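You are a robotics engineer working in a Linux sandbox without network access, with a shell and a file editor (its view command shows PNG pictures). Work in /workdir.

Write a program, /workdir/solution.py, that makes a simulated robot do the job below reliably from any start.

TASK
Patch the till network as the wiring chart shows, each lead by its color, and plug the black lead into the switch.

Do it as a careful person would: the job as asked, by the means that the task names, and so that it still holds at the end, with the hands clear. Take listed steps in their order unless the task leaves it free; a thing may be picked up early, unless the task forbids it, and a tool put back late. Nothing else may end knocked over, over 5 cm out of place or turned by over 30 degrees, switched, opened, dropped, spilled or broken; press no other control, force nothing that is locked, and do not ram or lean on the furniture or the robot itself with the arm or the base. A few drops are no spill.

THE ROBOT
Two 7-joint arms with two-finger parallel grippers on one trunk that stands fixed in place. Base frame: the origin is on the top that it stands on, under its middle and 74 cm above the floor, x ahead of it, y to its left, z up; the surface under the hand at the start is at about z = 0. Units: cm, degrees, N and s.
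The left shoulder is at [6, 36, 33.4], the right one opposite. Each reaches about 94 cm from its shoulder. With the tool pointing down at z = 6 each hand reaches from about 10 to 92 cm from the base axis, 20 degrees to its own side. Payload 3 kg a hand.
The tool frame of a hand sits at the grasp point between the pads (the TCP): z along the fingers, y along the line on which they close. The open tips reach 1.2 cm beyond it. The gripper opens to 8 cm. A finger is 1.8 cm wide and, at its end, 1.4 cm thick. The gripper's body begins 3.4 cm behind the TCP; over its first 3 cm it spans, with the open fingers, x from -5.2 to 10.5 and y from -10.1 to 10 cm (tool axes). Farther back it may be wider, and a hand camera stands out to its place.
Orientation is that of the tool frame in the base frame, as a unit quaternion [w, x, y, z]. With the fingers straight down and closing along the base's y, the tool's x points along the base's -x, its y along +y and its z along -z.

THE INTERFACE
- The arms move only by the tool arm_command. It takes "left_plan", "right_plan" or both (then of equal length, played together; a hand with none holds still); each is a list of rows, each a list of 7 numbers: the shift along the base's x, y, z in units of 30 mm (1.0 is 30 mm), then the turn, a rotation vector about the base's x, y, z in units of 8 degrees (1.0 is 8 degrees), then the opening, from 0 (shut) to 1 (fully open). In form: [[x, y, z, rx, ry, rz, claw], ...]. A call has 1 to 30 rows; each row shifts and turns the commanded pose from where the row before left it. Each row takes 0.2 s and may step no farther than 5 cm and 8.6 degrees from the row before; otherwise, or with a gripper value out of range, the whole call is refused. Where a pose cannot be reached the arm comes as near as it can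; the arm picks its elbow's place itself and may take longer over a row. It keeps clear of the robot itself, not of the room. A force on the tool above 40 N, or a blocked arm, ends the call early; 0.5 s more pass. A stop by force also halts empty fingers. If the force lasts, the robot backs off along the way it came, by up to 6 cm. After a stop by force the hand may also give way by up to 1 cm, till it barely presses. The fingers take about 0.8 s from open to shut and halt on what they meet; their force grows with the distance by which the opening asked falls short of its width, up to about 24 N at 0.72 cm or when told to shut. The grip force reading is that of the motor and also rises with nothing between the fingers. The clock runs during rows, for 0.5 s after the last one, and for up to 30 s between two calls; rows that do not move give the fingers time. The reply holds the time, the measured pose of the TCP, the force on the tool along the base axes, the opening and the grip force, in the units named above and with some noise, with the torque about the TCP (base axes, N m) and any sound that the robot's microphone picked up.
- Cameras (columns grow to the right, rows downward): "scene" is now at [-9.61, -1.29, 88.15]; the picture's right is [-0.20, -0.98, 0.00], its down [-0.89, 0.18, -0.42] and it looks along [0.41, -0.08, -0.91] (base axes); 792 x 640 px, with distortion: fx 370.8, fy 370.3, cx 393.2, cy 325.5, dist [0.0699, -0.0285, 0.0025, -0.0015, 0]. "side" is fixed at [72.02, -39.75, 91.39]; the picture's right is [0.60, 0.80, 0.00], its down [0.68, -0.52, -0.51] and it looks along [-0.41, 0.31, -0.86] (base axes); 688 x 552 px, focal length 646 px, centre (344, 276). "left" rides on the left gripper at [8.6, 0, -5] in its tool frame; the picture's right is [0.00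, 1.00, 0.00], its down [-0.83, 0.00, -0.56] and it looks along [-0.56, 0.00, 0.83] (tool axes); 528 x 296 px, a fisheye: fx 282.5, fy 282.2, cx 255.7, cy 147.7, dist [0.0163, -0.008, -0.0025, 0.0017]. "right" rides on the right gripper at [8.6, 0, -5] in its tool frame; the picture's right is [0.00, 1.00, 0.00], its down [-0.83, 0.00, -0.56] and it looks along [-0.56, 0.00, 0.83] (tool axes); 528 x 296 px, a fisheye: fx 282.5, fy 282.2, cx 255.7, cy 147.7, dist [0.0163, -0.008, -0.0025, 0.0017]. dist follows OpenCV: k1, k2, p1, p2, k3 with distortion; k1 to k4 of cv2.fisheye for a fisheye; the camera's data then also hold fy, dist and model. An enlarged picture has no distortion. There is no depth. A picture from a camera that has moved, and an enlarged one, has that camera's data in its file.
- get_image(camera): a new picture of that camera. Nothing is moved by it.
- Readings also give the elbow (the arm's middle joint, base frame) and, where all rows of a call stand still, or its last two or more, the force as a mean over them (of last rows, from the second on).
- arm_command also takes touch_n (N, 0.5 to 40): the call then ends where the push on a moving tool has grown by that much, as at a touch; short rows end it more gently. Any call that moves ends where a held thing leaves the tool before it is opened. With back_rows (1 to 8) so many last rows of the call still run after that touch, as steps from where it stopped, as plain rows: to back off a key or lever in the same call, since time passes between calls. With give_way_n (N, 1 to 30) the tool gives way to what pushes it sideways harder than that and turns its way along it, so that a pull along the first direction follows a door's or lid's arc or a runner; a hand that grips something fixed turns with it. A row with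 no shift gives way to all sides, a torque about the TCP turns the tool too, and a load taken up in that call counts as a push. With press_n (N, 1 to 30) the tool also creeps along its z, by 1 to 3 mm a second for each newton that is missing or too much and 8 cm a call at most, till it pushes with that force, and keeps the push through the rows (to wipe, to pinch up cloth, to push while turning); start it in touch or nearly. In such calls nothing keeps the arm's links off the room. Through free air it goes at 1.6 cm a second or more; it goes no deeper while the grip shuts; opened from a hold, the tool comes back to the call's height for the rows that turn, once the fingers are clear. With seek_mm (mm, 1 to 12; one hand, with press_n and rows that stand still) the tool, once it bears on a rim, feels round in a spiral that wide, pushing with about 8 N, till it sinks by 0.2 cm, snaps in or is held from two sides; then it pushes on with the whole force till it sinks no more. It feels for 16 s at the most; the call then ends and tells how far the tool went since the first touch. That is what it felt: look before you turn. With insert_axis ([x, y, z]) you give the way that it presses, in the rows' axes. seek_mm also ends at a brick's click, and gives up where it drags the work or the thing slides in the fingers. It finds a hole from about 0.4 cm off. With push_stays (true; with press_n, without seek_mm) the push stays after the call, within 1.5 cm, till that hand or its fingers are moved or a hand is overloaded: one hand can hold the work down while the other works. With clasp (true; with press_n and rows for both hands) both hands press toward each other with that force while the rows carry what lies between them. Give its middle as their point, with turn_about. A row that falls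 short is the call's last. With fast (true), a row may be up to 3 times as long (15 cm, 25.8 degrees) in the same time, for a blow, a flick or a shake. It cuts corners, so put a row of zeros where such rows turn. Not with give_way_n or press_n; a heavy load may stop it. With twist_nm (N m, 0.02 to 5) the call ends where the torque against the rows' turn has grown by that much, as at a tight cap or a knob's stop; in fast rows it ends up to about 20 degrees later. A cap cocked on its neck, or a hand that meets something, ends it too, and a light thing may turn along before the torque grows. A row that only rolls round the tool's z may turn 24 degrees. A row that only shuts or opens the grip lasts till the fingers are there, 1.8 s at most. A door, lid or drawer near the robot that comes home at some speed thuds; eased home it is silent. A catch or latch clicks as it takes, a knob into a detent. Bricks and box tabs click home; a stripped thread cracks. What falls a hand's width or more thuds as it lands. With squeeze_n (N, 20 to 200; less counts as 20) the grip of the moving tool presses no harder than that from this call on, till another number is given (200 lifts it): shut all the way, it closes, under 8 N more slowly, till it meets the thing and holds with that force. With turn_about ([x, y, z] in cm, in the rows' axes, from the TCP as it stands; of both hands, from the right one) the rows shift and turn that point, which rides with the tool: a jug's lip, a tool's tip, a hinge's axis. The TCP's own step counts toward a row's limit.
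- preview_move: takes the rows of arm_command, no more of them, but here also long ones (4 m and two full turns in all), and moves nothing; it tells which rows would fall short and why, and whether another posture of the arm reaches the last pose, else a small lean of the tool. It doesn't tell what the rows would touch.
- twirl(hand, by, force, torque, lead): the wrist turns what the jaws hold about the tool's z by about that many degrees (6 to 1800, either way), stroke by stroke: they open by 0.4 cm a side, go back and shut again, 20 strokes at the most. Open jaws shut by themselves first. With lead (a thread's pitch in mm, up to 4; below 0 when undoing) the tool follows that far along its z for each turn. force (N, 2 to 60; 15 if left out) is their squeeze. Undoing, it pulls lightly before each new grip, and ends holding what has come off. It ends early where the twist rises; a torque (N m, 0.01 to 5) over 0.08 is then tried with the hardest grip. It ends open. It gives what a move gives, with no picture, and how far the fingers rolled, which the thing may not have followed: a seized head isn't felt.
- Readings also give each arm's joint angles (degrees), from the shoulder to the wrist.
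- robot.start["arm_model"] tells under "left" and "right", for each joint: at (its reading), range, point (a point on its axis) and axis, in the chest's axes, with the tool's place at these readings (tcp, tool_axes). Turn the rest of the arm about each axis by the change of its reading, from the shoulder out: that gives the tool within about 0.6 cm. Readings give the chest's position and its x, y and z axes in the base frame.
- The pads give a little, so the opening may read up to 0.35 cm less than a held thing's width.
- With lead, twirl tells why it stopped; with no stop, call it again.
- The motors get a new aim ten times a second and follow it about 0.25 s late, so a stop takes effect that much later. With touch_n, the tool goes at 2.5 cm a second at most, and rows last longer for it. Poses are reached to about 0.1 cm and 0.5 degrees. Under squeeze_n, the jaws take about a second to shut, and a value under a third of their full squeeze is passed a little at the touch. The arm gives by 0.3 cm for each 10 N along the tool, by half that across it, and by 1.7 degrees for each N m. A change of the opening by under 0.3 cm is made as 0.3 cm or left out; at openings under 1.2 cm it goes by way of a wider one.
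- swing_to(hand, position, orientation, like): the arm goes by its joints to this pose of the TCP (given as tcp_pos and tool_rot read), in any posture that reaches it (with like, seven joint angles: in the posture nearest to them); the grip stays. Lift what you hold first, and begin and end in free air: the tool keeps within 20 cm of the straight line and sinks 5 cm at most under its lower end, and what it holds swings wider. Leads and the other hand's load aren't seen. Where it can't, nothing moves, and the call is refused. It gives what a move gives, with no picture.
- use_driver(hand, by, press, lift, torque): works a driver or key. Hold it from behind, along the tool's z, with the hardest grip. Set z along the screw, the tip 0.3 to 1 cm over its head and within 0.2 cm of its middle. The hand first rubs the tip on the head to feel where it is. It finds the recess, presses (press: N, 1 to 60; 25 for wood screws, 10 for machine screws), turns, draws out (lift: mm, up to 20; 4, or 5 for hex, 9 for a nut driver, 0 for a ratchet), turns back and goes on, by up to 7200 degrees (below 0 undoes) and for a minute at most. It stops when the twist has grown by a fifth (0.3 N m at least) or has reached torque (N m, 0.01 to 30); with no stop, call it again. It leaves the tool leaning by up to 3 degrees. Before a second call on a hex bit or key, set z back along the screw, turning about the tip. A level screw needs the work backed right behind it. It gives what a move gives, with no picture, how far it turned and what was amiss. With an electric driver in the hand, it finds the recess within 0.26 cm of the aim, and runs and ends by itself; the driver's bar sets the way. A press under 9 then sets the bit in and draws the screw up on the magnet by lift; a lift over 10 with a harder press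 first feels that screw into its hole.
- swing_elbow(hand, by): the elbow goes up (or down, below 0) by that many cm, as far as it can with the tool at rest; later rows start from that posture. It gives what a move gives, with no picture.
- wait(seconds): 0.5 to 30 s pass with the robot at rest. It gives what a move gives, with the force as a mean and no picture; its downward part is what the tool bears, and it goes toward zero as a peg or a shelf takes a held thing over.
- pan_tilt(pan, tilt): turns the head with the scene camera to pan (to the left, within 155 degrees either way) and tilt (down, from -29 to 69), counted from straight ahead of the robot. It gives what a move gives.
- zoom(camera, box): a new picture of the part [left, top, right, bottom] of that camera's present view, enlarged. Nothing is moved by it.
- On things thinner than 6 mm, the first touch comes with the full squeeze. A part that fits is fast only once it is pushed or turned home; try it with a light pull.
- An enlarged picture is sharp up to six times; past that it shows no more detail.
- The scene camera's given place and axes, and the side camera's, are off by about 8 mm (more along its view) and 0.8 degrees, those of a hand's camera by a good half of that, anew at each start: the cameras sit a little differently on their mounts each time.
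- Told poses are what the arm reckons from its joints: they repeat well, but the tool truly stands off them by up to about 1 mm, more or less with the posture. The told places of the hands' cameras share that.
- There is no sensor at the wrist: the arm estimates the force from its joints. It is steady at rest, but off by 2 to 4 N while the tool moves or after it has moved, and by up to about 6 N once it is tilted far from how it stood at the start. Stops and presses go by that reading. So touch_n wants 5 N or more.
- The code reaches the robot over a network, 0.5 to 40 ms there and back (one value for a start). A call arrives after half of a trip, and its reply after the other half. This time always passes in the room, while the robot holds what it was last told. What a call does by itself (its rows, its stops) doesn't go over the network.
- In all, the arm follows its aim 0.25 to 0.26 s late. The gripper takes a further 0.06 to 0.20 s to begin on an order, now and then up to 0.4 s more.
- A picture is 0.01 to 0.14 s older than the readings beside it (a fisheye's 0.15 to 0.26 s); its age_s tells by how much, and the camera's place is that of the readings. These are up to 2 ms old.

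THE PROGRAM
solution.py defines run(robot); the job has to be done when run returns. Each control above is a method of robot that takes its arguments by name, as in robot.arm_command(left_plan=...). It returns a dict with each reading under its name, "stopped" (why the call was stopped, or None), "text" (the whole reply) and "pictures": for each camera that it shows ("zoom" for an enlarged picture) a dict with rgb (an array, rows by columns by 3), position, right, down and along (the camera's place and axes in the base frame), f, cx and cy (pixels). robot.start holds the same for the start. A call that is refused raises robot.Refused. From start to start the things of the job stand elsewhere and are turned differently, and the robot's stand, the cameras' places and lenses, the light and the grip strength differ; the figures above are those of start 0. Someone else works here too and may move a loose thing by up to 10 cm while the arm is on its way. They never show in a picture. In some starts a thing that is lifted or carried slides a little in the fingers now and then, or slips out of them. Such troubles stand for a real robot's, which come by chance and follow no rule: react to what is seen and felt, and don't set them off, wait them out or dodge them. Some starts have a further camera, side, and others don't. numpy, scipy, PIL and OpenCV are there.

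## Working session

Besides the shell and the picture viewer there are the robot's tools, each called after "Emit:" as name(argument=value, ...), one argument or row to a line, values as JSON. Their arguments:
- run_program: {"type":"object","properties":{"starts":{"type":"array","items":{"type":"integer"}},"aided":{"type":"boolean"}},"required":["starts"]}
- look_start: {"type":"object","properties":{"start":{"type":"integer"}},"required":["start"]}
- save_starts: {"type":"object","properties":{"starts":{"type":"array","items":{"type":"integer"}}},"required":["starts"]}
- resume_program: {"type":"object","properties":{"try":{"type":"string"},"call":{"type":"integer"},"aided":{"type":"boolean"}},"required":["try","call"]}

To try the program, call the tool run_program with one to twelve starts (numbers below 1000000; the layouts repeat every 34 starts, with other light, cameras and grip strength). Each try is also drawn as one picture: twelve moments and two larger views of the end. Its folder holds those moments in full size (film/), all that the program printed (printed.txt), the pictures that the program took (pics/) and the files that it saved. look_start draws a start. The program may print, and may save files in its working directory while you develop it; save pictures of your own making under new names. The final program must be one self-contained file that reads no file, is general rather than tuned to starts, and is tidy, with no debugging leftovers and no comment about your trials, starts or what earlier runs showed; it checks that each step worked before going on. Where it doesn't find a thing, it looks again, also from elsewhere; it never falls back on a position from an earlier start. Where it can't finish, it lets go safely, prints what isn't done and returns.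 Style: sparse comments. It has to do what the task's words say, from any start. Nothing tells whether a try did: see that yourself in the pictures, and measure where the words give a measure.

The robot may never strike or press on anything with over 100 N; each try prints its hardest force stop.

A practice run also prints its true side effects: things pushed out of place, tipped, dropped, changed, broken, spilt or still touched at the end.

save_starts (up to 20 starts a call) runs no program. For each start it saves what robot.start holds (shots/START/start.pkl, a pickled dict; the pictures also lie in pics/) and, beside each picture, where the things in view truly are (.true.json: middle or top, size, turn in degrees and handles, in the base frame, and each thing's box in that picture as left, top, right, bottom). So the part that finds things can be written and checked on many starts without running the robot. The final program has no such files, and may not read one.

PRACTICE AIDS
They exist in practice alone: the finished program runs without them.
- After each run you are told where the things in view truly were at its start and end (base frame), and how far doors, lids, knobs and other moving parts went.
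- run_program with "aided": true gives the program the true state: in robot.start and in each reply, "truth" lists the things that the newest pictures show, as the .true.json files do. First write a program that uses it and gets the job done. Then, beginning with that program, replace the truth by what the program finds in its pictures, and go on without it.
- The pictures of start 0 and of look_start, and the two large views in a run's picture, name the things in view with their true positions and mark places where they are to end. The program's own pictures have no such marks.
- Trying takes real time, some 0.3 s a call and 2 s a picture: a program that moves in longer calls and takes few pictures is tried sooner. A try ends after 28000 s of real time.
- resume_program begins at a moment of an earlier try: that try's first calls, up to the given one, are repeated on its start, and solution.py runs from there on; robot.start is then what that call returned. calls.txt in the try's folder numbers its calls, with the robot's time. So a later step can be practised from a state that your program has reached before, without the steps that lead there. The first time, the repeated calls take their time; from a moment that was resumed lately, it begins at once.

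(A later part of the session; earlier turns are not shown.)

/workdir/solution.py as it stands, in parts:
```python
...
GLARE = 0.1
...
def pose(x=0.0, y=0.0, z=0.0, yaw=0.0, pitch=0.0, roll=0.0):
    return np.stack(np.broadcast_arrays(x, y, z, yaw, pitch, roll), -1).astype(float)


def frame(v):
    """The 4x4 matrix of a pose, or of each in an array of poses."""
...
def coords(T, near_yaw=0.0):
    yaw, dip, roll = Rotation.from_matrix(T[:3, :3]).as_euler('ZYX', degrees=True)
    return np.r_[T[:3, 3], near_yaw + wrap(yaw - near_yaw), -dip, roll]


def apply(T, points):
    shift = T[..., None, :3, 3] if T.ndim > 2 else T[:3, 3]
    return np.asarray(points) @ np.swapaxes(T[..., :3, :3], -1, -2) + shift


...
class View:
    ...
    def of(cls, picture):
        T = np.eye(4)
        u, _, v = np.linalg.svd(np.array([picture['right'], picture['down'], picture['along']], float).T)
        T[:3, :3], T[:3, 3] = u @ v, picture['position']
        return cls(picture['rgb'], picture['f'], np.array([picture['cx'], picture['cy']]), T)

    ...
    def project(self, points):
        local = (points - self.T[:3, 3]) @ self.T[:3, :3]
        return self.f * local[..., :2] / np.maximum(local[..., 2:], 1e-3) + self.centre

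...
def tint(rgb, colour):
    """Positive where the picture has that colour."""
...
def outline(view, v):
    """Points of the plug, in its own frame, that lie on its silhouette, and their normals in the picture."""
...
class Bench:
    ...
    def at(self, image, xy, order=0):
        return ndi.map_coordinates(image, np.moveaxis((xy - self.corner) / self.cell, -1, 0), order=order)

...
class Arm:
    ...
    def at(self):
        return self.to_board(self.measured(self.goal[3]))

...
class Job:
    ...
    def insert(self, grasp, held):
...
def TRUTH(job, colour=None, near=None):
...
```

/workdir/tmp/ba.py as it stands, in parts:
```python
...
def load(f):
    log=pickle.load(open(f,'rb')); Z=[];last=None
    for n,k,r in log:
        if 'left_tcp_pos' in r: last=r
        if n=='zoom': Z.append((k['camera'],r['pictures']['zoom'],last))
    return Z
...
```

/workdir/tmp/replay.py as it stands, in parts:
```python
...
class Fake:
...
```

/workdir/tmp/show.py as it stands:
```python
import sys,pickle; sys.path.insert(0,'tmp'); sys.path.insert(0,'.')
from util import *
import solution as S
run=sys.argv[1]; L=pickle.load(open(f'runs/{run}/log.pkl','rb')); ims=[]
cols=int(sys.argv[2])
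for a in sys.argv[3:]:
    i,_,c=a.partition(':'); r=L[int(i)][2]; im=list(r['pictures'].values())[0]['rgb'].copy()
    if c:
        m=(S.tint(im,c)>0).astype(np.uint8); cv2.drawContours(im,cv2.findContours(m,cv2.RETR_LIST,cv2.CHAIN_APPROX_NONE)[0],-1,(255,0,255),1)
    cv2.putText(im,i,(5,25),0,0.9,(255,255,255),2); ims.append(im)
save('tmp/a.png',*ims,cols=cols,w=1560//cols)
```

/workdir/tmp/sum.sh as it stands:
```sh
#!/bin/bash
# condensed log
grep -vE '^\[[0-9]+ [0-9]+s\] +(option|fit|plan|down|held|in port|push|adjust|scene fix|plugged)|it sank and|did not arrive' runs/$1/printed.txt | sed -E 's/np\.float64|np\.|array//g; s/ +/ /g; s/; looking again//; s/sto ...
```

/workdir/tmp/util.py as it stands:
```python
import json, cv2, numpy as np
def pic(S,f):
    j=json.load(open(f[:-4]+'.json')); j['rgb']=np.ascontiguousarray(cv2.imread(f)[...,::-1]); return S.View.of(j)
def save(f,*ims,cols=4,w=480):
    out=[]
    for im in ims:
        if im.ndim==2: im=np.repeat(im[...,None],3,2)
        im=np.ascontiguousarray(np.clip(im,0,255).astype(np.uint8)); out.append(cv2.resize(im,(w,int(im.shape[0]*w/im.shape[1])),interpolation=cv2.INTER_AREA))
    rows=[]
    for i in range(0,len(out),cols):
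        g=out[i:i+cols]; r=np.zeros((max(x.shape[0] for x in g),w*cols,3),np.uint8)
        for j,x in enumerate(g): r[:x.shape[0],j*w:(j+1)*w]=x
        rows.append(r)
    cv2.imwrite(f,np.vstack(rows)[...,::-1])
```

View /workdir/tmp/a.png

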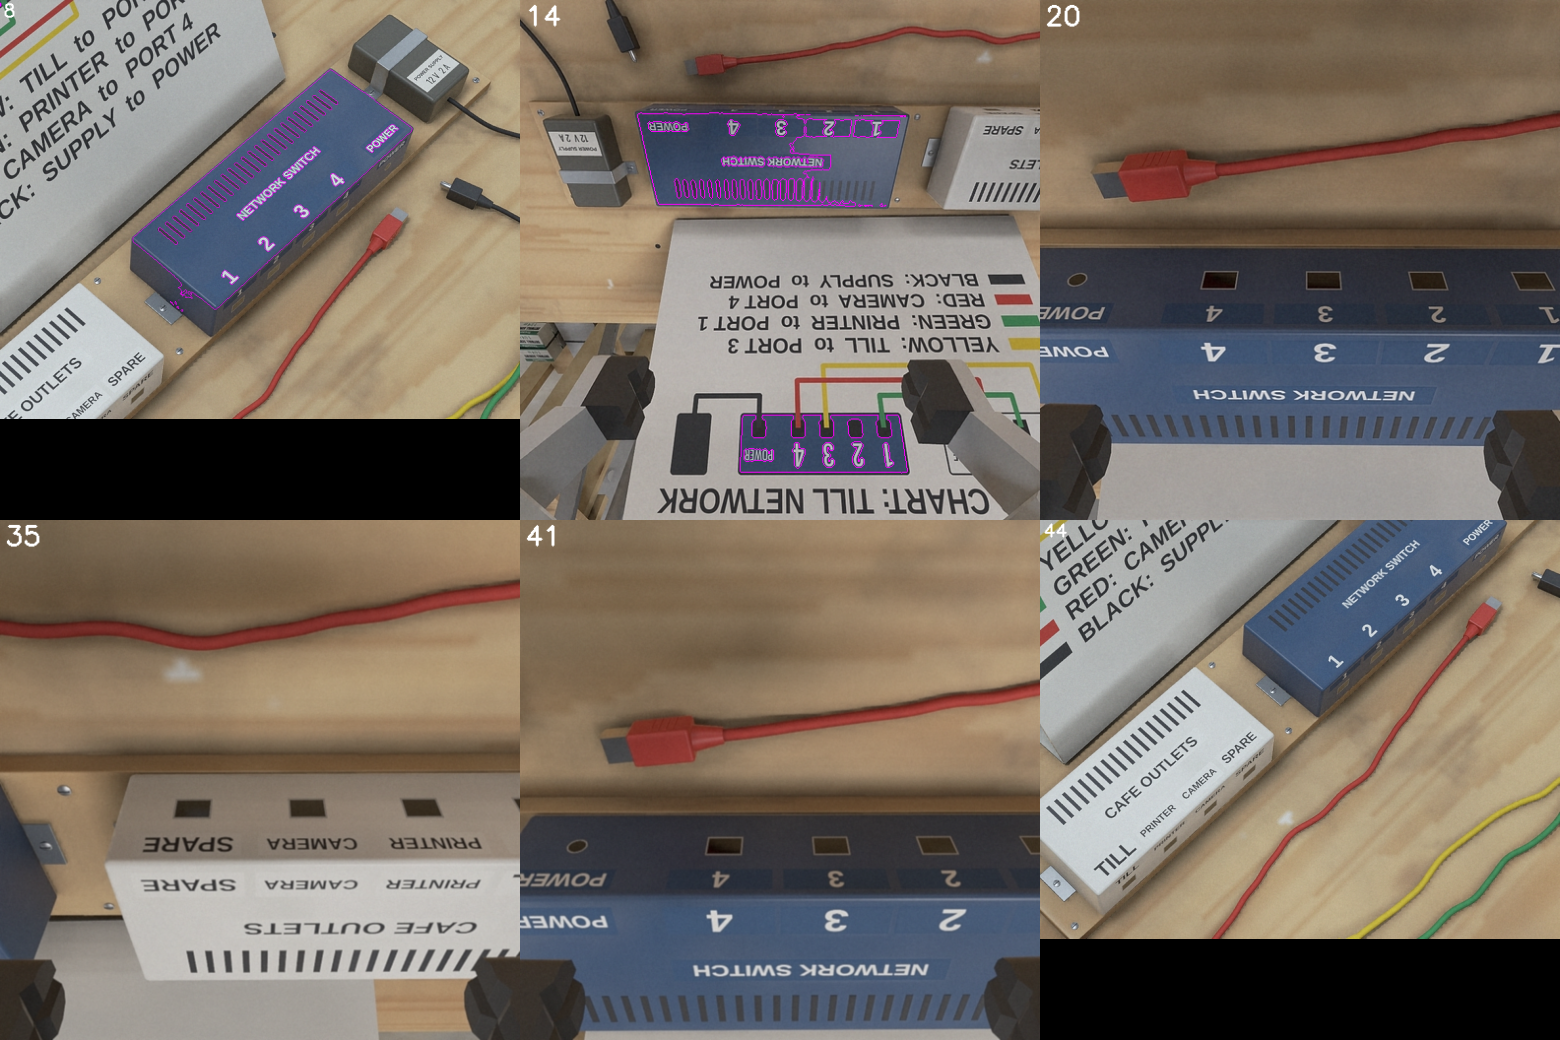

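```bash
cd /workdir && tmp/sum.sh 017_start4 190 | tail -32; echo; tmp/sum.sh 017_start29 130 | head -80
```

```text
 File "solution.py", line 1334, in attempt
 action(*arguments)
 ~~~~~~^^^^^^^^^^^^
 File "solution.py", line 1356, in work
 self.attempt(self.advance, self.unfinished(colours))
 ~~~~~~~~~~~~^^^^^^^^^^^^^^^^^^^^^^^^^^^^^^^^^^^^^^^^
 File "solution.py", line 1334, in attempt
 action(*arguments)
 ~~~~~~^^^^^^^^^^^^
 File "solution.py", line 1348, in advance
 went_well = self.attempt(self.handle, grasp)
 File "solution.py", line 1334, in attempt
 action(*arguments)
 ~~~~~~^^^^^^^^^^^^
 File "solution.py", line 1178, in handle
 return self.insert(grasp, self.held_pose(arm, colour, held))
 ~~~~~~~~~~~^^^^^^^^^^^^^^^^^^^^^^^^^^^^^^^^^^^^^^^^^^
 File "solution.py", line 1253, in insert
 arm.go(self.hand_for(held, colour, port, gap, self.entry_pitch(arm, held, colour, port)), step=1, rest=2)
 ~~~~~~~~~~~~~^^^^^^^^^^^^^^^^^^^^^^^^^^^^^^^^^^^^^^^^^^^^^^^^^^^^^^^^^^^^^^^^^^^^
 File "solution.py", line 1213, in hand_for
 return coords(tip @ frame(pose(-nose)) @ inv(frame(held)))
 File "solution.py", line 74, in coords
 yaw, dip, roll = Rotation.from_matrix(T[:3, :3]).as_euler('ZYX', degrees=True)
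 ~~~~~~~~~~~~~~~~~~~~^^^^^^^^^^^
 File "scipy/spatial/transform/_rotation.pyx", line 1159, in scipy.spatial.transform._rotation.Rotation.from_matrix
 u, s, vh = gufunc(a, signature=signature)
 ~~~~~~^^^^^^^^^^^^^^^^^^^^^^^^
 raise LinAlgError("SVD did not converge")
numpy.linalg.LinAlgError: SVD did not converge

[46 59s] DO yellow 0 plug right [-22.3 -5.16 1.43 140. 7. 0. ] True
[58 76s] width 1.43
 # 59  6 (right hand): the held thing left the tool []
[63 85s] DO yellow 0 plug right [-20.78 -3.58 1.43 131.25 7. 0. ] True
[75 101s] width 1.43
[84 124s] depth 0.493 pitch 0 False [ 0.99 0.11 0.56 -1.85 -2.42 -1.16]
[90 148s] depth -0.008 pitch 0 False [ 0.49 0.04 -0.33 0.49 -0.34 0.94]
[96 160s] depth 0.579 pitch 0 False [ 1.08 0. 0.08 -0.67 -0.3 -2.25]
the yellow plug does not go into TILL
 # 102  6 (right hand): the force on the tool changed by as much as was asked []
[107 181s] DO yellow 0 plug right [-12.29 5.25 1.33 68.41 0. 0. ] True
[119 198s] width 1.41
[128 219s] depth 0.48 pitch 0 False [ 0.98 0.08 0.32 -0.96 0.15 -1.08]
[134 242s] depth -0.036 pitch 6 False [ 0.46 0.03 -0.32 0.01 -0.63 0.47]
[140 255s] depth 0.641 pitch 0 False [ 1.14 0.07 0.03 -0.5 0.37 -0.48]
the yellow plug does not go into TILL
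 # 146  6 (right hand): the force on the tool changed by as much as was asked []
[151 275s] DO yellow 6 plug left [ -6.77 -38.29 1.77 -67.12 0. 9. ] True
[163 291s] width 1.41
[172 313s] depth 0.558 pitch 0 False [ 1.06 -0.01 0.5 0.02 -2.66 2.55]
[181 343s] depth -0.34 pitch 0 False [ 0.16 0.06 -0.48 0.1 -0.15 0.75]
[187 356s] depth 0.785 pitch 0 False [ 1.28 -0.07 -0.1 -0.14 -1.19 3.35]
 # 188 None ['heard: snap']
[195 371s] DO yellow 0 plug right [-12.39 4.86 1.33 253.86 0. 0. ] False
[207 389s] width 1.43
[208 391s] destinations [(([-13. , 2. , 73.38]), (3.7), True_, (0.74)), (([-9. , 4. , 13.38]), (3.8), True_, (0.93))]
[216 407s] DO yellow 0 plug right [-13.15 1.2 1.33 71.14 0. 0. ] True
[228 423s] width 1.41
[237 444s] depth 0.465 pitch 0 False [ 0.97 0.07 0.4 -0.65 -1.01 -1.46]
[243 467s] depth -0.058 pitch 6 False [ 0.44 0.07 -0.41 0.3 -0.26 0.75]
[249 480s] depth 0.575 pitch 3 False [ 1.08 0.03 0.23 -0.7 -0.45 -1.99]
the yellow plug does not go into TILL
[260 500s] DO yellow 0 plug right [-11.09 0.77 1.33 42.69 0. 0. ] True
[272 515s] width 1.41
[281 530s] depth 1.266 pitch 0 True [ 1.77 0.01 0.06 0.04 -0.79 -0.69]
[298 562s] DO red 2 drag right [-9.98 -5.47 2.62 0. 5. 0. ] False
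the fingers did not get down to the red lead
[325 607s] DO red 7 plug left [ -18.07 -49.07 2.03 -102.32 14. 0. ] True
[337 622s] width 1.41
[346 639s] depth 1.29 pitch 0 True [ 1.79 -0.03 0.11 -0.24 -2.15 0.8 ]
[351 648s] DO red 2 drag right [-8.15 0.19 2.62 0. 5. 0. ] False
[367 675s] DO green 1 plug right [-10.73 -10.09 1.85 75.17 0. 0. ] True
[379 693s] width 1.58
 # 383  11 (right hand): the force on the tool changed by as much as was asked []
 # 385  10 (right hand): the force on the tool changed by as much as was asked []
[390 714s] DO red 2 cable right [-13.54 -21.24 1.26 65.63 0. 0. ] False
[402 727s] width 0.37
[403 729s] destinations [(([-13. , -4. , 73.13]), (5.2), True_, (0.76)), (([-15. , -2. , 88.13]), (5.8), True_, (0.97))]
[411 746s] DO red 2 drag left [-10.64 -5.62 2.62 0. 5. 0. ] False
 # 422  7 (left hand): the force on the tool changed by as much as was asked []
[440 794s] DO red 2 cable right [-18.54 -21.9 1.26 84.67 0. 0. ] False
the red lead cannot be taken that way
[463 835s] DO green 1 plug right [-7.24 -5.17 1.77 38.04 0. -9. ] True
 # 473  7 (right hand): the force on the tool changed by as much as was asked []
the fingers did not get down to the green lead
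[478 856s] DO red 2 drag right [-11.89 -6.53 2.62 0. 5. 0. ] False
the fingers did not get down to the red lead
[493 877s] DO red 2 cable right [-19.4 -27.41 1.26 101. 0. 0. ] False
[505 891s] width 0.42
[506 894s] destinations [(([-17., -8., 65.]), (6.0), True_, (0.9)), (([-17., -6., 65.]), (6.1), True_, (0.96))]
[514 909s] DO red 2 plug right [-14.13 -9.63 1.85 57.33 0. 0. ] True
the red lead cannot be taken that way
[525 926s] DO red 2 plug left [ -14.14 -9.62 1.85 -122.73 0. 0. ] False
the red lead cannot be taken that way
[536 944s] DO red 2 plug left [-14.06 -9.49 1.99 57.73 -10. 0. ] True
the red lead cannot be taken that way
[547 962s] DO red 2 plug right [-14.14 -9.64 1.85 237.31 0. 0. ] False
the red lead cannot be taken that way
[558 981s] DO green 1 plug left [-7.25 -4.46 2.06 43.86 0. -5. ] True
[570 995s] width 1.41
[579 1012s] depth 1.508 pitch 0 True [ 2.01 -0.05 0.03 -0.68 -1.43 0.19]
[583 1021s] DO green 4 plug left [-21.71 -39.36 1.43 -84.83 7. 0. ] True
[595 1035s] width 1.43
[604 1070s] depth 0.051 pitch 0 False [ 0.55 -0.04 -0.33 0.11 -0.44 1.23]
[610 1093s] depth 0.148 pitch 6 False [ 0.65 0.01 -0.38 0.38 -0.16 1.01]
[614 1098s] destinations [(([-15. , -42. , -86.07]), (2.1), True_, (0.94)), (([-15. , -42. , -71.07]), (2.4), True_, (0.9))]
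[622 1118s] DO red 2 plug right [-14.2 -9.46 1.85 51.82 0. 0. ] True
[634 1132s] width 1.39
[643 1146s] depth 1.382 pitch 0 True [ 1.88 0.04 -0.01 -0.09 -2. -0.21]
[648 1154s] DO green 4 plug left [-13.75 -39.93 1.33 -87. 0. 0. ] True
```

```bash
cd /workdir && grep -vE "option|plugged" runs/017_start29/printed.txt | sed -n 4,75p | sed -E 's/ +/ /g; s/the (right|left) tool went since the first touch//; s/stopped in row//' | cut -c1-210
```

```text
[46 59s] DO yellow 0 plug right [-22.3 -5.16 1.43 140. 7. 0. ] True
[51 70s] fit [-24.22 -3.76 0.7 139.09 0. 0. ] [-23.87 -4.05 0.7 139.06 -2.46 -0.16] 0.879 err [ 0.09 -0. 0.02 0.06 -2.46]
[52 70s] plan plug [-22.62 -5.14 1.5 139.06 7. 0. ] 3.0 0.7
[54 71s] fit [-24.49 -3.61 0.7 139.39 0. 0. ] [-23.88 -4.11 0.73 138.99 -0.79 -0.01] 1.0 err [ 0.08 -0.06 0.05 -0.02 -0.79]
[55 71s] plan plug [-22.63 -5.19 1.48 138.99 7. 0. ] 3.0 0.7
[57 74s] down [ 0.05 -0.01 -0.02 0.07 0.07 0.07] [2.2 2.5 2. ]
[58 76s] width 1.43
 # 59  6 (right hand): the held thing left the tool []
the right arm did not arrive ( 6 (right hand): the held thing left the tool; the commanded pose is now the measured one); looking again
[63 85s] DO yellow 0 plug right [-20.78 -3.58 1.43 131.25 7. 0. ] True
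[68 94s] fit [-22.44 -2.06 0.7 131.7 0. 0. ] [-22.14 -2.32 0.66 130.75 -2.22 0.56] 0.794 err [ 0.07 -0.03 -0.02 -0.25 -2.22]
[69 94s] plan plug [-21.06 -3.58 1.46 130.75 7. 0. ] 3.0 0.7
[71 96s] fit [-22.62 -1.82 0.7 130.43 0. 0. ] [-22.14 -2.4 0.72 130.49 -1.13 -0.07] 1.0 err [ 0.07 -0.11 0.04 -0.51 -1.13]
[72 96s] plan plug [-21.06 -3.66 1.48 130.49 7. 0. ] 3.0 0.7
[74 100s] down [-0. -0.07 -0.03 -0.13 0.13 0.14] [2.4 1.7 2.3]
[75 101s] width 1.43
[77 103s] held [ 1.67 0.05 -0.53 -1.54 7.18 -2.76] 0.833 1.43 [-22.11 -2.6 6.17 128.77 14.31 -2.42] err [-0. -0.01 0.49 -2.24 14.31]
[81 112s] held [ 1.69 0.1 -0.75 0.06 10.9 -0.6 ] 0.78 1.43 [-4.86 0.14 3.18 1.77 3.94 2.17] err [-0.05 0.15 0.1 -1.24 17.94]
 # 84  8 (right hand): it sank and bears again, or is held from two sides []
[84 124s] push {'press_n': 27, 'seek_mm': 3} [': [0.47, 0.09, 0.6]'] [ -2.32 0. 5.02 -1.79 -13.32 -0.56] [ 0.5 -2.1 -2.1]
[84 124s] depth 0.493 pitch 0 False [ 0.99 0.11 0.56 -1.85 -2.42 -1.16] [ 0.5 -2.1 -2.1] err [-0.04 0.11 0.02 0.36 16.58]
[87 127s] held [ 1.7 0.07 -0.5 -1.56 7.01 -3.48] 0.792 1.41 [-4.48 -0.05 3.54 -1.68 -0.91 -3.25] err [ 0.04 0.09 0.26 -1.69 11.09]
[90 148s] push {'press_n': 27, 'seek_mm': 3} [': [0.0, -0.02, -0.32]'] [-2.93 -0.12 3.41 2.48 -7.25 4.64] [-5.9 -1.3 3.3]
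[90 148s] depth -0.008 pitch 0 False [ 0.49 0.04 -0.33 0.49 -0.34 0.94] [-5.9 -1.3 3.3] err [-0. 0.08 0.33 -1.63 10.62]
[93 150s] held [ 1.71 0.03 -0.5 -1.14 6.39 -1.81] 0.8 1.41 [-4.38 -0.1 3.5 0.2 -0.17 1.12] err [ 0.03 0.13 0.32 -0.81 10.83]
 # 96  8 (right hand): it sank and bears again, or is held from two sides []
[96 160s] push {'press_n': 27, 'seek_mm': 3} [': [0.5, 0.0, 0.07]'] [-2.36 -0.09 4.52 0.68 -6.65 -0.31] [-0.4 -0.1 2. ]
[96 160s] depth 0.579 pitch 0 False [ 1.08 0. 0.08 -0.67 -0.3 -2.25] [-0.4 -0.1 2. ] err [-0.01 0.1 0.24 -0.43 7.74]
[97 162s] push {'press_n': 30} [] [-2.33 -0.05 4.5 0.65 -7.46 -0.76] [-29.5 -11.4 11.8]
[98 165s] push {'press_n': 30} [] [-2.31 -0.05 4.49 0.65 -7.46 -0.76] [-29.5 -11.6 12. ]
[99 167s] push {'press_n': 2} [] [-2.33 -0.07 4.47 0.77 -6.89 -0.64] [-3.5 -0.7 0.8]
the yellow plug does not go into TILL; looking again
 # 102  6 (right hand): the force on the tool changed by as much as was asked []
[107 181s] DO yellow 0 plug right [-12.29 5.25 1.33 68.41 0. 0. ] True
[112 192s] fit [-11.79 6.93 0.7 68.29 0. 0. ] [-11.87 6.67 0.76 67.84 0.88 0.59] 0.955 err [-0.08 0.16 0.08 -0.16 0.88]
[113 192s] plan plug [-12.47 5.19 1.36 67.84 0. 0. ] 3.0 0.491
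[115 194s] fit [-11.71 7.13 0.7 68.39 0. 0. ] [-11.91 6.52 0.78 68.01 -2.83 -0.24] 1.0 err [-0.12 0. 0.1 0. -2.83]
[116 194s] plan plug [-12.51 5.04 1.49 68.01 0. 0. ] 3.0 0.472
[118 197s] down [ 0.01 -0.01 0.04 -0.17 -0.22 0.29] [ 2.3 -0.7 1.8]
[119 198s] width 1.41
[121 200s] held [ 1.62 0.05 -0.54 -0.33 5.29 -2.06] 0.812 1.41 [-12.01 6.51 5.96 67.47 5.07 -1.78] err [-0.12 -0. 0.28 -0.53 5.07]
[125 206s] held [ 1.65 0.09 -0.57 0.26 13.12 -0.54] 0.762 1.41 [-4.75 0.05 3.37 0.38 7.97 1.35] err [-0.03 0.08 0.19 -0.63 12.97]
 # 128  8 (right hand): it sank and bears again, or is held from two sides []
[128 219s] push {'press_n': 27, 'seek_mm': 3} [': [0.49, 0.04, 0.38]'] [ -2.3 -0.01 4.65 -1.1 -12.97 -0.59] [-1. -2. 4.4]
[128 219s] depth 0.48 pitch 0 False [ 0.98 0.08 0.32 -0.96 0.15 -1.08] [-1. -2. 4.4] err [-0. 0.19 0.05 0.28 10.15]
[131 221s] held [ 1.67 0.04 -0.51 -1.79 15.47 -0.55] 0.76 1.41 [-4.44 -0.06 3.21 -1.97 11.1 -0.23] err [-0.03 0.08 0.23 -1.98 13.1 ]
[134 242s] push {'press_n': 27, 'seek_mm': 3} [': [0.01, -0.03, -0.3]'] [ -2.89 -0.07 3.37 1.96 -10.08 1.32] [-5.4 -3.7 0. ]
[134 242s] depth -0.036 pitch 6 False [ 0.46 0.03 -0.32 0.01 -0.63 0.47] [-5.4 -3.7 0. ] err [-0.02 0.05 0.19 -2.13 12.35]
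[137 245s] held [ 1.71 0.1 -0.4 -0.17 13.12 -0.41] 0.721 1.41 [-4.42 0.1 3.74 1.87 -1.69 0.04] err [ 0.1 0.12 0.16 -0.14 10.31]
 # 140  8 (right hand): it sank and bears again, or is held from two sides []
[140 255s] push {'press_n': 27, 'seek_mm': 3} [': [0.36, 0.01, 0.04]'] [ -2.23 -0.04 4.56 -0.23 -12.74 -0.03] [ 1.4 -1.2 1.7]
[140 255s] depth 0.641 pitch 0 False [ 1.14 0.07 0.03 -0.5 0.37 -0.48] [ 1.4 -1.2 1.7] err [ 0.06 0.19 0.21 -0.4 8.37]
[141 257s] push {'press_n': 30} [] [ -2.21 -0.03 4.56 -0.06 -13.44 -0.59] [-29.4 -11.7 12.1]
[142 259s] push {'press_n': 30} [] [ -2.2 -0.03 4.55 0.06 -13.44 -0.57] [-31.4 -12.2 11.9]
[143 261s] push {'press_n': 2} [] [ -2.2 -0.03 4.53 -0.25 -12.86 -0.26] [-2. 0.4 -0.3]
the yellow plug does not go into TILL; looking again
 # 146  6 (right hand): the force on the tool changed by as much as was asked []
[151 275s] DO yellow 6 plug left [ -6.77 -38.29 1.77 -67.12 0. 9. ] True
[156 285s] fit [ -6.02 -39.89 0.7 -66.47 0. 0. ] [ -6.14 -39.69 0.59 -67.45 -0.93 1.16] 0.891 err [ 0.15 0.11 -0.09 0.54 0.07]
[157 285s] plan plug [ -6.88 -38.27 1.77 -67.45 0. 9. ] 3.0 3.07
[159 287s] fit [ -5.88 -40.11 0.7 -65.54 0. 0. ] [ -6.17 -39.65 0.7 -67.89 -0.75 -0.06] 1.0 err [0.11 0.15 0.02 0.11 0.25]
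[160 287s] plan plug [ -6.9 -38.22 1.79 -67.89 0. 9. ] 3.0 2.729
[162 290s] down [-0.06 -0.01 -0.07 0.24 -0.21 -0.03] [ 3.1 -0.8 -1.7]
[163 291s] width 1.41
[165 293s] held [ 1.63 0.03 -0.61 -2.09 12.57 -2.26] 0.775 1.41 [ -6.56 -39.81 5.86 -71.7 11.88 6.9 ] err [-0.07 0.09 0.39 -3.7 11.88]
[169 299s] held [ 1.63 0.15 -0.6 0.45 9.55 3.58] 0.794 1.43 [ -4.81 -32.68 3.25 2.73 3.19 5.83] err [-0.1 0.14 0.37 0.72 9.19]
 # 172  8 (left hand): it sank and bears again, or is held from two sides []
[172 313s] push {'press_n': 27, 'seek_mm': 3} [': [0.63, 0.08, 0.49]'] [ -2.25 -32.9 4.76 -1.04 -12.16 -1.15] [ 2.2 0.1 -3.5]
[172 313s] depth 0.558 pitch 0 False [ 1.06 -0.01 0.5 0.02 -2.66 2.55] [ 2.2 0.1 -3.5] err [0.03 0.16 0.25 0.59 6.38]
[173 315s] push {'press_n': 30} [] [ -2.21 -32.93 4.74 -1.2 -13.21 -0.49] [-30. 6.4 8.6]
[174 317s] push {'press_n': 30} [] [ -2.2 -32.93 4.71 -1.09 -13.21 -0.47] [-28.8 5.2 6.2]
[175 320s] push {'press_n': 2} [] [ -2.21 -32.92 4.68 -1.11 -12.51 -0.7 ] [-2.7 -1. -1.5]
```

```bash
cd /workdir && python3 tmp/show.py 017_start29 4 71 77 81 87 93 115 121 125 131 274 278 601
```

```text
(no output)
```

View /workdir/tmp/a.png

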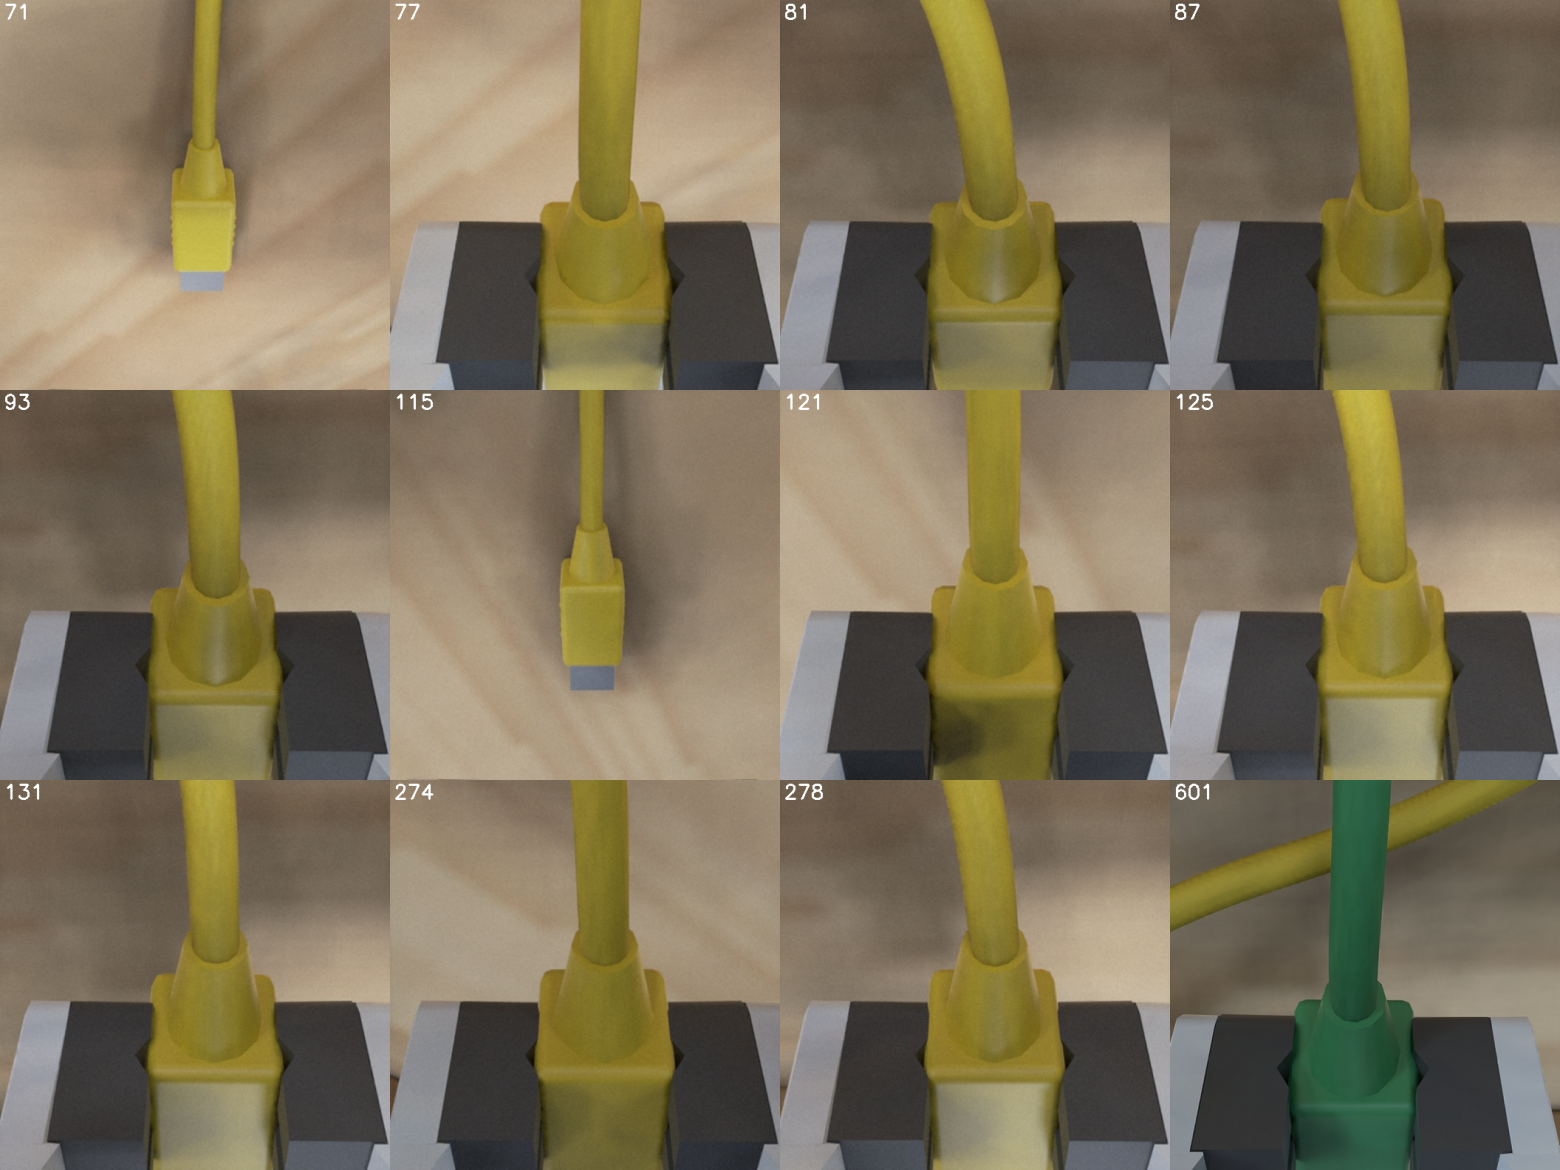

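```bash
cd /workdir && cat tmp/grab.py tmp/t_held.py; cat tmp/util.py; cat tmp/replay.py; ls tmp/*.pkl
```

```text
"""collects held-fit inputs and truth from a run, using that run's own solution"""
import sys, importlib.util, io, contextlib; sys.path.insert(0,'tmp')
from replay import *
for run in sys.argv[1:]:
    sp=importlib.util.spec_from_file_location('S',f'runs/{run}/solution.py'); S=importlib.util.module_from_spec(sp); sys.modules['S']=S; sp.loader.exec_module(S)
    r=Fake('runs/'+run); out=[]; H=S.Job.held_pose
    def held(job,arm,colour,guess,*a):
        pic=r.log[r.i+1][2]['pictures']['zoom']; v=S.View.of(pic); T=np.linalg.inv(S.frame(arm.at))@np.linalg.inv(S.frame(job.board))@v.T@S.frame(arm.mount)
        h=H(job,arm,colour,guess,*a); t=S.TRUTH(job,colour)
        tr=min((p for _,p in t),key=lambda p:np.linalg.norm(p[:3]-arm.at[:3])) if t else None
        out.append(dict(run=run,call=r.i,rgb=v.rgb,f=v.f,centre=v.centre,T=T,colour=colour,guess=guess,at=arm.at,truth=tr)); return h
    S.Job.held_pose=held
    try:
        with contextlib.redirect_stdout(io.StringIO()): S.run(r)
    except End: pass
    pickle.dump(out,open(f'tmp/held_{run}.pkl','wb')); print(run,len(out))
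import sys,pickle,glob; sys.path.insert(0,'.')
from solution import *
import solution as S
for g in (0,0.1):
  S.GLARE=g; print('GLARE',g)
  for f in sorted(glob.glob('tmp/held_*.pkl')):
    last=None
    for d in pickle.load(open(f,'rb')):
        guess=d['guess'].copy()
        if last is not None and d['call']-last[0]<12: guess=last[1]
        v=View(d['rgb'],d['f'],d['centre'],d['T']); h,m=fit_held(v,d['colour'],guess); last=(d['call'],h)
        p=frame(d['at'])@frame(h); t=np.r_[d['truth'],0]; e=coords(inv(frame(t))@p@frame(pose(1.3)))-pose(1.3)
        print(d['run'],d['call'],d['colour'].ljust(6),h,round(m,2),'tip err',e[:5])
import json, cv2, numpy as np
def pic(S,f):
    j=json.load(open(f[:-4]+'.json')); j['rgb']=np.ascontiguousarray(cv2.imread(f)[...,::-1]); return S.View.of(j)
def save(f,*ims,cols=4,w=480):
    out=[]
    for im in ims:
        if im.ndim==2: im=np.repeat(im[...,None],3,2)
        im=np.ascontiguousarray(np.clip(im,0,255).astype(np.uint8)); out.append(cv2.resize(im,(w,int(im.shape[0]*w/im.shape[1])),interpolation=cv2.INTER_AREA))
    rows=[]
    for i in range(0,len(out),cols):
        g=out[i:i+cols]; r=np.zeros((max(x.shape[0] for x in g),w*cols,3),np.uint8)
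        for j,x in enumerate(g): r[:x.shape[0],j*w:(j+1)*w]=x
        rows.append(r)
    cv2.imwrite(f,np.vstack(rows)[...,::-1])
import pickle, sys, runpy, numpy as np
class Refused(Exception): pass
class End(BaseException): pass
class Fake:
    replay=True; Refused=Refused
    def __init__(s,run,upto=None):
        s.log=pickle.load(open(f'{run}/log.pkl','rb')); s.start=s.log[0][2]; s.i=0; s.upto=upto or len(s.log)-1
    def __getattr__(s,n):
        def f(**k):
            s.i+=1
            if s.i>s.upto: raise End()
            m,kk,r=s.log[s.i]
            if m!=n: print('DIVERGED at',s.i,m,n); raise End()
            if isinstance(r,str): raise Refused(r)
            return r
        return f
tmp/ba0.pkl
tmp/held_012_start0.pkl
tmp/held_013_start0.pkl
tmp/held_014_start0.pkl
```

```bash
cd /workdir && cat > tmp/grab.py <<'E'
"""collects held-fit inputs and truth from a run, using that run's own solution"""
import sys, importlib.util, io, contextlib; sys.path.insert(0,'tmp')
from replay import *
for run in sys.argv[1:]:
    sp=importlib.util.spec_from_file_location('S',f'runs/{run}/solution.py'); S=importlib.util.module_from_spec(sp); sys.modules['S']=S; sp.loader.exec_module(S)
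    r=Fake('runs/'+run); out=[]; H=S.Job.held_pose
    def held(job,arm,colour,guess,*a):
        pic=r.log[r.i+1][2]['pictures']['zoom']; v=S.View.of(pic); T=np.linalg.inv(S.frame(arm.at))@np.linalg.inv(S.frame(job.board))@v.T@S.frame(arm.mount)
        h=H(job,arm,colour,guess,*a); t=S.TRUTH(job,colour)
        tr=min((p for _,p in t),key=lambda p:np.linalg.norm(p[:3]-arm.at[:3])) if t else None
        out.append(dict(run=run,call=r.i,rgb=v.rgb,f=v.f,centre=v.centre,T=T,colour=colour,guess=guess.copy(),at=arm.at,truth=tr,got=h.copy(),arm=arm.name)); return h
    S.Job.held_pose=held
    try:
        with contextlib.redirect_stdout(io.StringIO()): S.run(r)
    except End: pass
    except Exception as e: print(e)
    pickle.dump(out,open(f'tmp/held_{run}.pkl','wb')); print(run,len(out))
E
nproc; rm tmp/held_*.pkl; export OMP_NUM_THREADS=1 OPENBLAS_NUM_THREADS=1; ls runs | grep -E "^01[67]" | grep -v "start7\|start9" | timeout 560 xargs -P 8 -n 1 python3 tmp/grab.py
```

```text
2
016_start11 14
016_start1 14
016_start0 14
017_start2 14
017_start17 14
017_start10 14
017_start24 14
017_start18 15
017_start3 14
017_start8 16
017_start27 14
SVD did not converge
017_start4 15
017_start29 35
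016_start27 17
numpy/linalg/_linalg.py:2431: RuntimeWarning: invalid value encountered in det
  r = _umath_linalg.det(a, signature=signature)
```

```bash
cd /workdir && cat > tmp/t_held2.py <<'E'
import sys,pickle,glob; sys.path.insert(0,'.'); sys.path.insert(0,'tmp')
from solution import *
from util import *
ims=[]
for f in sorted(glob.glob('tmp/held_*.pkl')):
    for d in pickle.load(open(f,'rb')):
        h=d['got']; p=frame(d['at'])@frame(h); t=np.r_[d['truth'],0]; e=coords(inv(frame(t))@p@frame(pose(1.3)))-pose(1.3)
        bad=abs(e[1])>0.25 or abs(e[2])>0.2 or abs(e[4])>5
        if bad:
            print(d['run'],d['call'],d['colour'].ljust(6),h,'tip err',e[:5])
            if len(ims)<16 and ('29' not in d['run'] or d['call'] in (81,125,601,169)):
                im=d['rgb'].copy(); v=View(d['rgb'],d['f'],d['centre'],d['T'])
                m=(tint(im,d['colour'])>(0 if d['colour']=='black' else -GLARE)).astype(np.uint8); cv2.drawContours(im,cv2.findContours(m,cv2.RETR_LIST,cv2.CHAIN_APPROX_NONE)[0],-1,(255,0,255),1)
                for q in v.project(apply(frame(h),outline(v,h)[0])): cv2.circle(im,tuple(q.astype(int)),2,(255,255,255),-1)
                cv2.putText(im,f"{d['run'][4:]} {d['call']}",(5,25),0,0.9,(255,255,255),2); ims.append(im)
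save('tmp/a.png',*ims,cols=4,w=390)
E
python3 tmp/t_held2.py | sed -E 's/ +/ /g'
```

```text
016_start0 280 black [ 1.64 -0.08 -0.09 -0.2 21.06 0.28] tip err [ 0.15 -0.06 0.63 0.43 11.35]
016_start11 171 yellow [ 1.76 -0.12 -0.56 1.37 12.04 0.87] tip err [-0.15 -0.04 0.29 2. 11.96]
016_start11 175 yellow [ 1.8 0.06 -0.54 0.37 10.68 0.64] tip err [-0.03 0.1 0.11 0.86 10.51]
016_start27 535 yellow [ 1.54 0.07 -0.78 0.1 -3.9 0.56] tip err [0.04 0.08 0.29 0.58 3.16]
017_start10 62 red [ 1.45 -0.11 -0.97 0.16 -6.26 1.11] tip err [-0.16 -0.07 0.3 -0.52 3.29]
017_start10 299 black [ 1.49 -0.1 -0.66 -0.91 4.54 -0.15] tip err [ 0.07 -0.06 0.3 -0.32 4.57]
017_start18 57 yellow [ 1.69 0.17 -0.49 0.16 16.21 0.46] tip err [0.06 0.26 0.22 0.7 6.15]
017_start18 61 yellow [ 1.69 0.07 -0.6 -0.08 18.82 1.79] tip err [-0. 0.16 0.1 -0.01 6.83]
017_start18 341 red [ 1.6 -0.1 -0.49 -0.49 2.95 0.32] tip err [ -3.64 0.09 0.26 179.64 6.79]
017_start18 345 red [ 1.6 0.05 -0.54 -0.65 7.07 0.07] tip err [ -3.67 -0.1 0.23 179.73 8.21]
017_start2 196 green [ 1.47 -0.08 -0.73 0.12 -3.91 1.7 ] tip err [-0.09 0.02 0.2 0.35 3.07]
017_start2 272 black [ 1.62 -0.11 -0.51 -0.49 8.22 1.15] tip err [ 0.19 0.3 0.02 0.34 -1.94]
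017_start2 276 black [ 1.62 -0.08 -0.5 -0.35 8.63 1.29] tip err [-0.05 0.34 0.02 0.08 -1.63]
017_start27 97 yellow [ 1.6 0.01 -0.43 0.59 17.64 2.34] tip err [0.04 0.07 0.32 0.31 2.01]
017_start27 284 green [ 1.89 0.24 -0.67 0.06 10.81 -1.07] tip err [ 0.09 0.26 0.13 0.47 10.97]
017_start29 77 yellow [ 1.67 0.05 -0.53 -1.54 7.18 -2.76] tip err [-0.05 -0.04 0.81 -2.24 14.31]
017_start29 81 yellow [ 1.69 0.1 -0.75 0.06 10.9 -0.6 ] tip err [-0.13 0.12 0.48 -1.3 17.94]
017_start29 87 yellow [ 1.7 0.07 -0.5 -1.56 7.01 -3.48] tip err [-0.04 0.06 0.52 -1.72 11.09]
017_start29 93 yellow [ 1.71 0.03 -0.5 -1.14 6.39 -1.81] tip err [-0.05 0.11 0.56 -0.82 10.83]
017_start29 121 yellow [ 1.62 0.05 -0.54 -0.33 5.29 -2.06] tip err [-0.05 0.1 0.4 -0.53 5.07]
017_start29 125 yellow [ 1.65 0.09 -0.57 0.26 13.12 -0.54] tip err [-0.08 0.07 0.48 -0.64 12.97]
017_start29 131 yellow [ 1.67 0.04 -0.51 -1.79 15.47 -0.55] tip err [-0.07 0.03 0.53 -1.99 13.1 ]
017_start29 137 yellow [ 1.71 0.1 -0.4 -0.17 13.12 -0.41] tip err [ 0.04 0.11 0.41 -0.14 10.31]
017_start29 165 yellow [ 1.63 0.03 -0.61 -2.09 12.57 -2.26] tip err [-0.14 -0.12 0.65 -3.7 11.88]
017_start29 169 yellow [ 1.63 0.15 -0.6 0.45 9.55 3.58] tip err [-0.15 0.16 0.57 0.73 9.19]
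017_start29 178 yellow [ 1.33 0.17 -0.57 0.87 3.9 3.36] tip err [-0.3 0.27 0.3 1.11 -0.35]
017_start29 184 yellow [ 1.67 0.11 -0.7 0.17 8.12 3.58] tip err [0.03 0.15 0.21 0.72 3.68]
017_start29 230 yellow [ 1.63 0.05 -0.59 -1.04 4.81 -2.07] tip err [-0.09 0.05 0.29 -1.16 4.91]
017_start29 234 yellow [ 1.68 0.11 -0.62 -0.59 13.27 -2.13] tip err [-0.11 0.15 0.4 -0.86 13.57]
017_start29 240 yellow [ 1.63 0.08 -0.43 -0.25 15.27 -1.11] tip err [-0.18 0.15 0.61 -0.94 14.91]
017_start29 246 yellow [ 1.69 0.08 -0.36 -1.02 13.96 -2.07] tip err [-0.06 0.13 0.61 -0.61 13.9 ]
017_start29 597 green [ 1.63 0.05 -0.57 0.71 1.8 -0.38] tip err [-0.16 0.02 0.52 0.37 8.78]
017_start29 601 green [ 1.63 0.19 -0.23 1.79 11.29 0.36] tip err [-0.18 0.2 0.98 1.83 18.47]
017_start29 607 green [ 1.71 0.18 -0.14 1.36 18.52 1.89] tip err [-0.17 0.24 1.2 1.37 25.69]
017_start29 613 green [ 1.65 0.21 -0.13 2.55 21.24 1.59] tip err [-0.31 0.29 1.21 3.4 27.85]
017_start29 662 green [ 1.73 0.01 -0.17 0.66 8.94 2.08] tip err [-0.12 0.02 0.69 0.64 15.03]
017_start29 666 green [ 1.73 0.1 -0.09 -0.95 10.5 4.41] tip err [-0.04 0.2 0.73 -0.41 16.71]
017_start29 689 green [ 1.55 -0.04 -0.92 -0.68 0.16 -1.33] tip err [-0. -0. -0.11 -1.17 7.15]
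017_start3 57 yellow [ 1.64 0.22 -0.81 0.32 -0.31 0.3 ] tip err [ 0.17 0.32 -0.11 0.3 -0.43]
017_start4 215 red [ 1.63 0.08 -0.54 0.2 3.73 0.2 ] tip err [0.16 0. 0.26 0.17 3.73]
017_start4 322 green [ 1.61 0.05 -0.7 0.08 8.87 0.1 ] tip err [ 0.38 -1.18 0.05 -27.11 8.78]
017_start4 326 green [ 1.61 -0.02 -0.79 -0.65 5.12 0.76] tip err [ -1.99 -2.43 -0.56 -90.52 -3.72]
017_start4 335 green [ 1.31 -0. -0.76 -0.13 3.66 0.05] tip err [ -2.02 -2.22 -0.32 -91.32 -1.7 ]
017_start4 341 green [ 1.01 -0.01 -0.65 0.13 1.22 0.67] tip err [ -3.18 -1.5 0.07 -127.62 3.74]
017_start4 399 green [ 1.46 -0.08 -0.66 -0.89 13.75 0.07] tip err [-1.9 2.5 0.25 92.5 13.74]
017_start4 403 green [ 1.46 -0.03 -0.72 -0.43 7.09 0.27] tip err [ -1.97 -2.46 -0.47 -91.55 -0.76]
017_start4 412 green [ 1.16 -0.02 -0.6 -0.02 8.01 -0.14] tip err [ -2.96 -1.87 0.1 -117.72 6.4 ]
017_start8 220 green [ 1.64 -0.01 -0.6 -1.23 7.93 0.65] tip err [-0.12 -0.01 -0.22 -0.68 -1.87]
```

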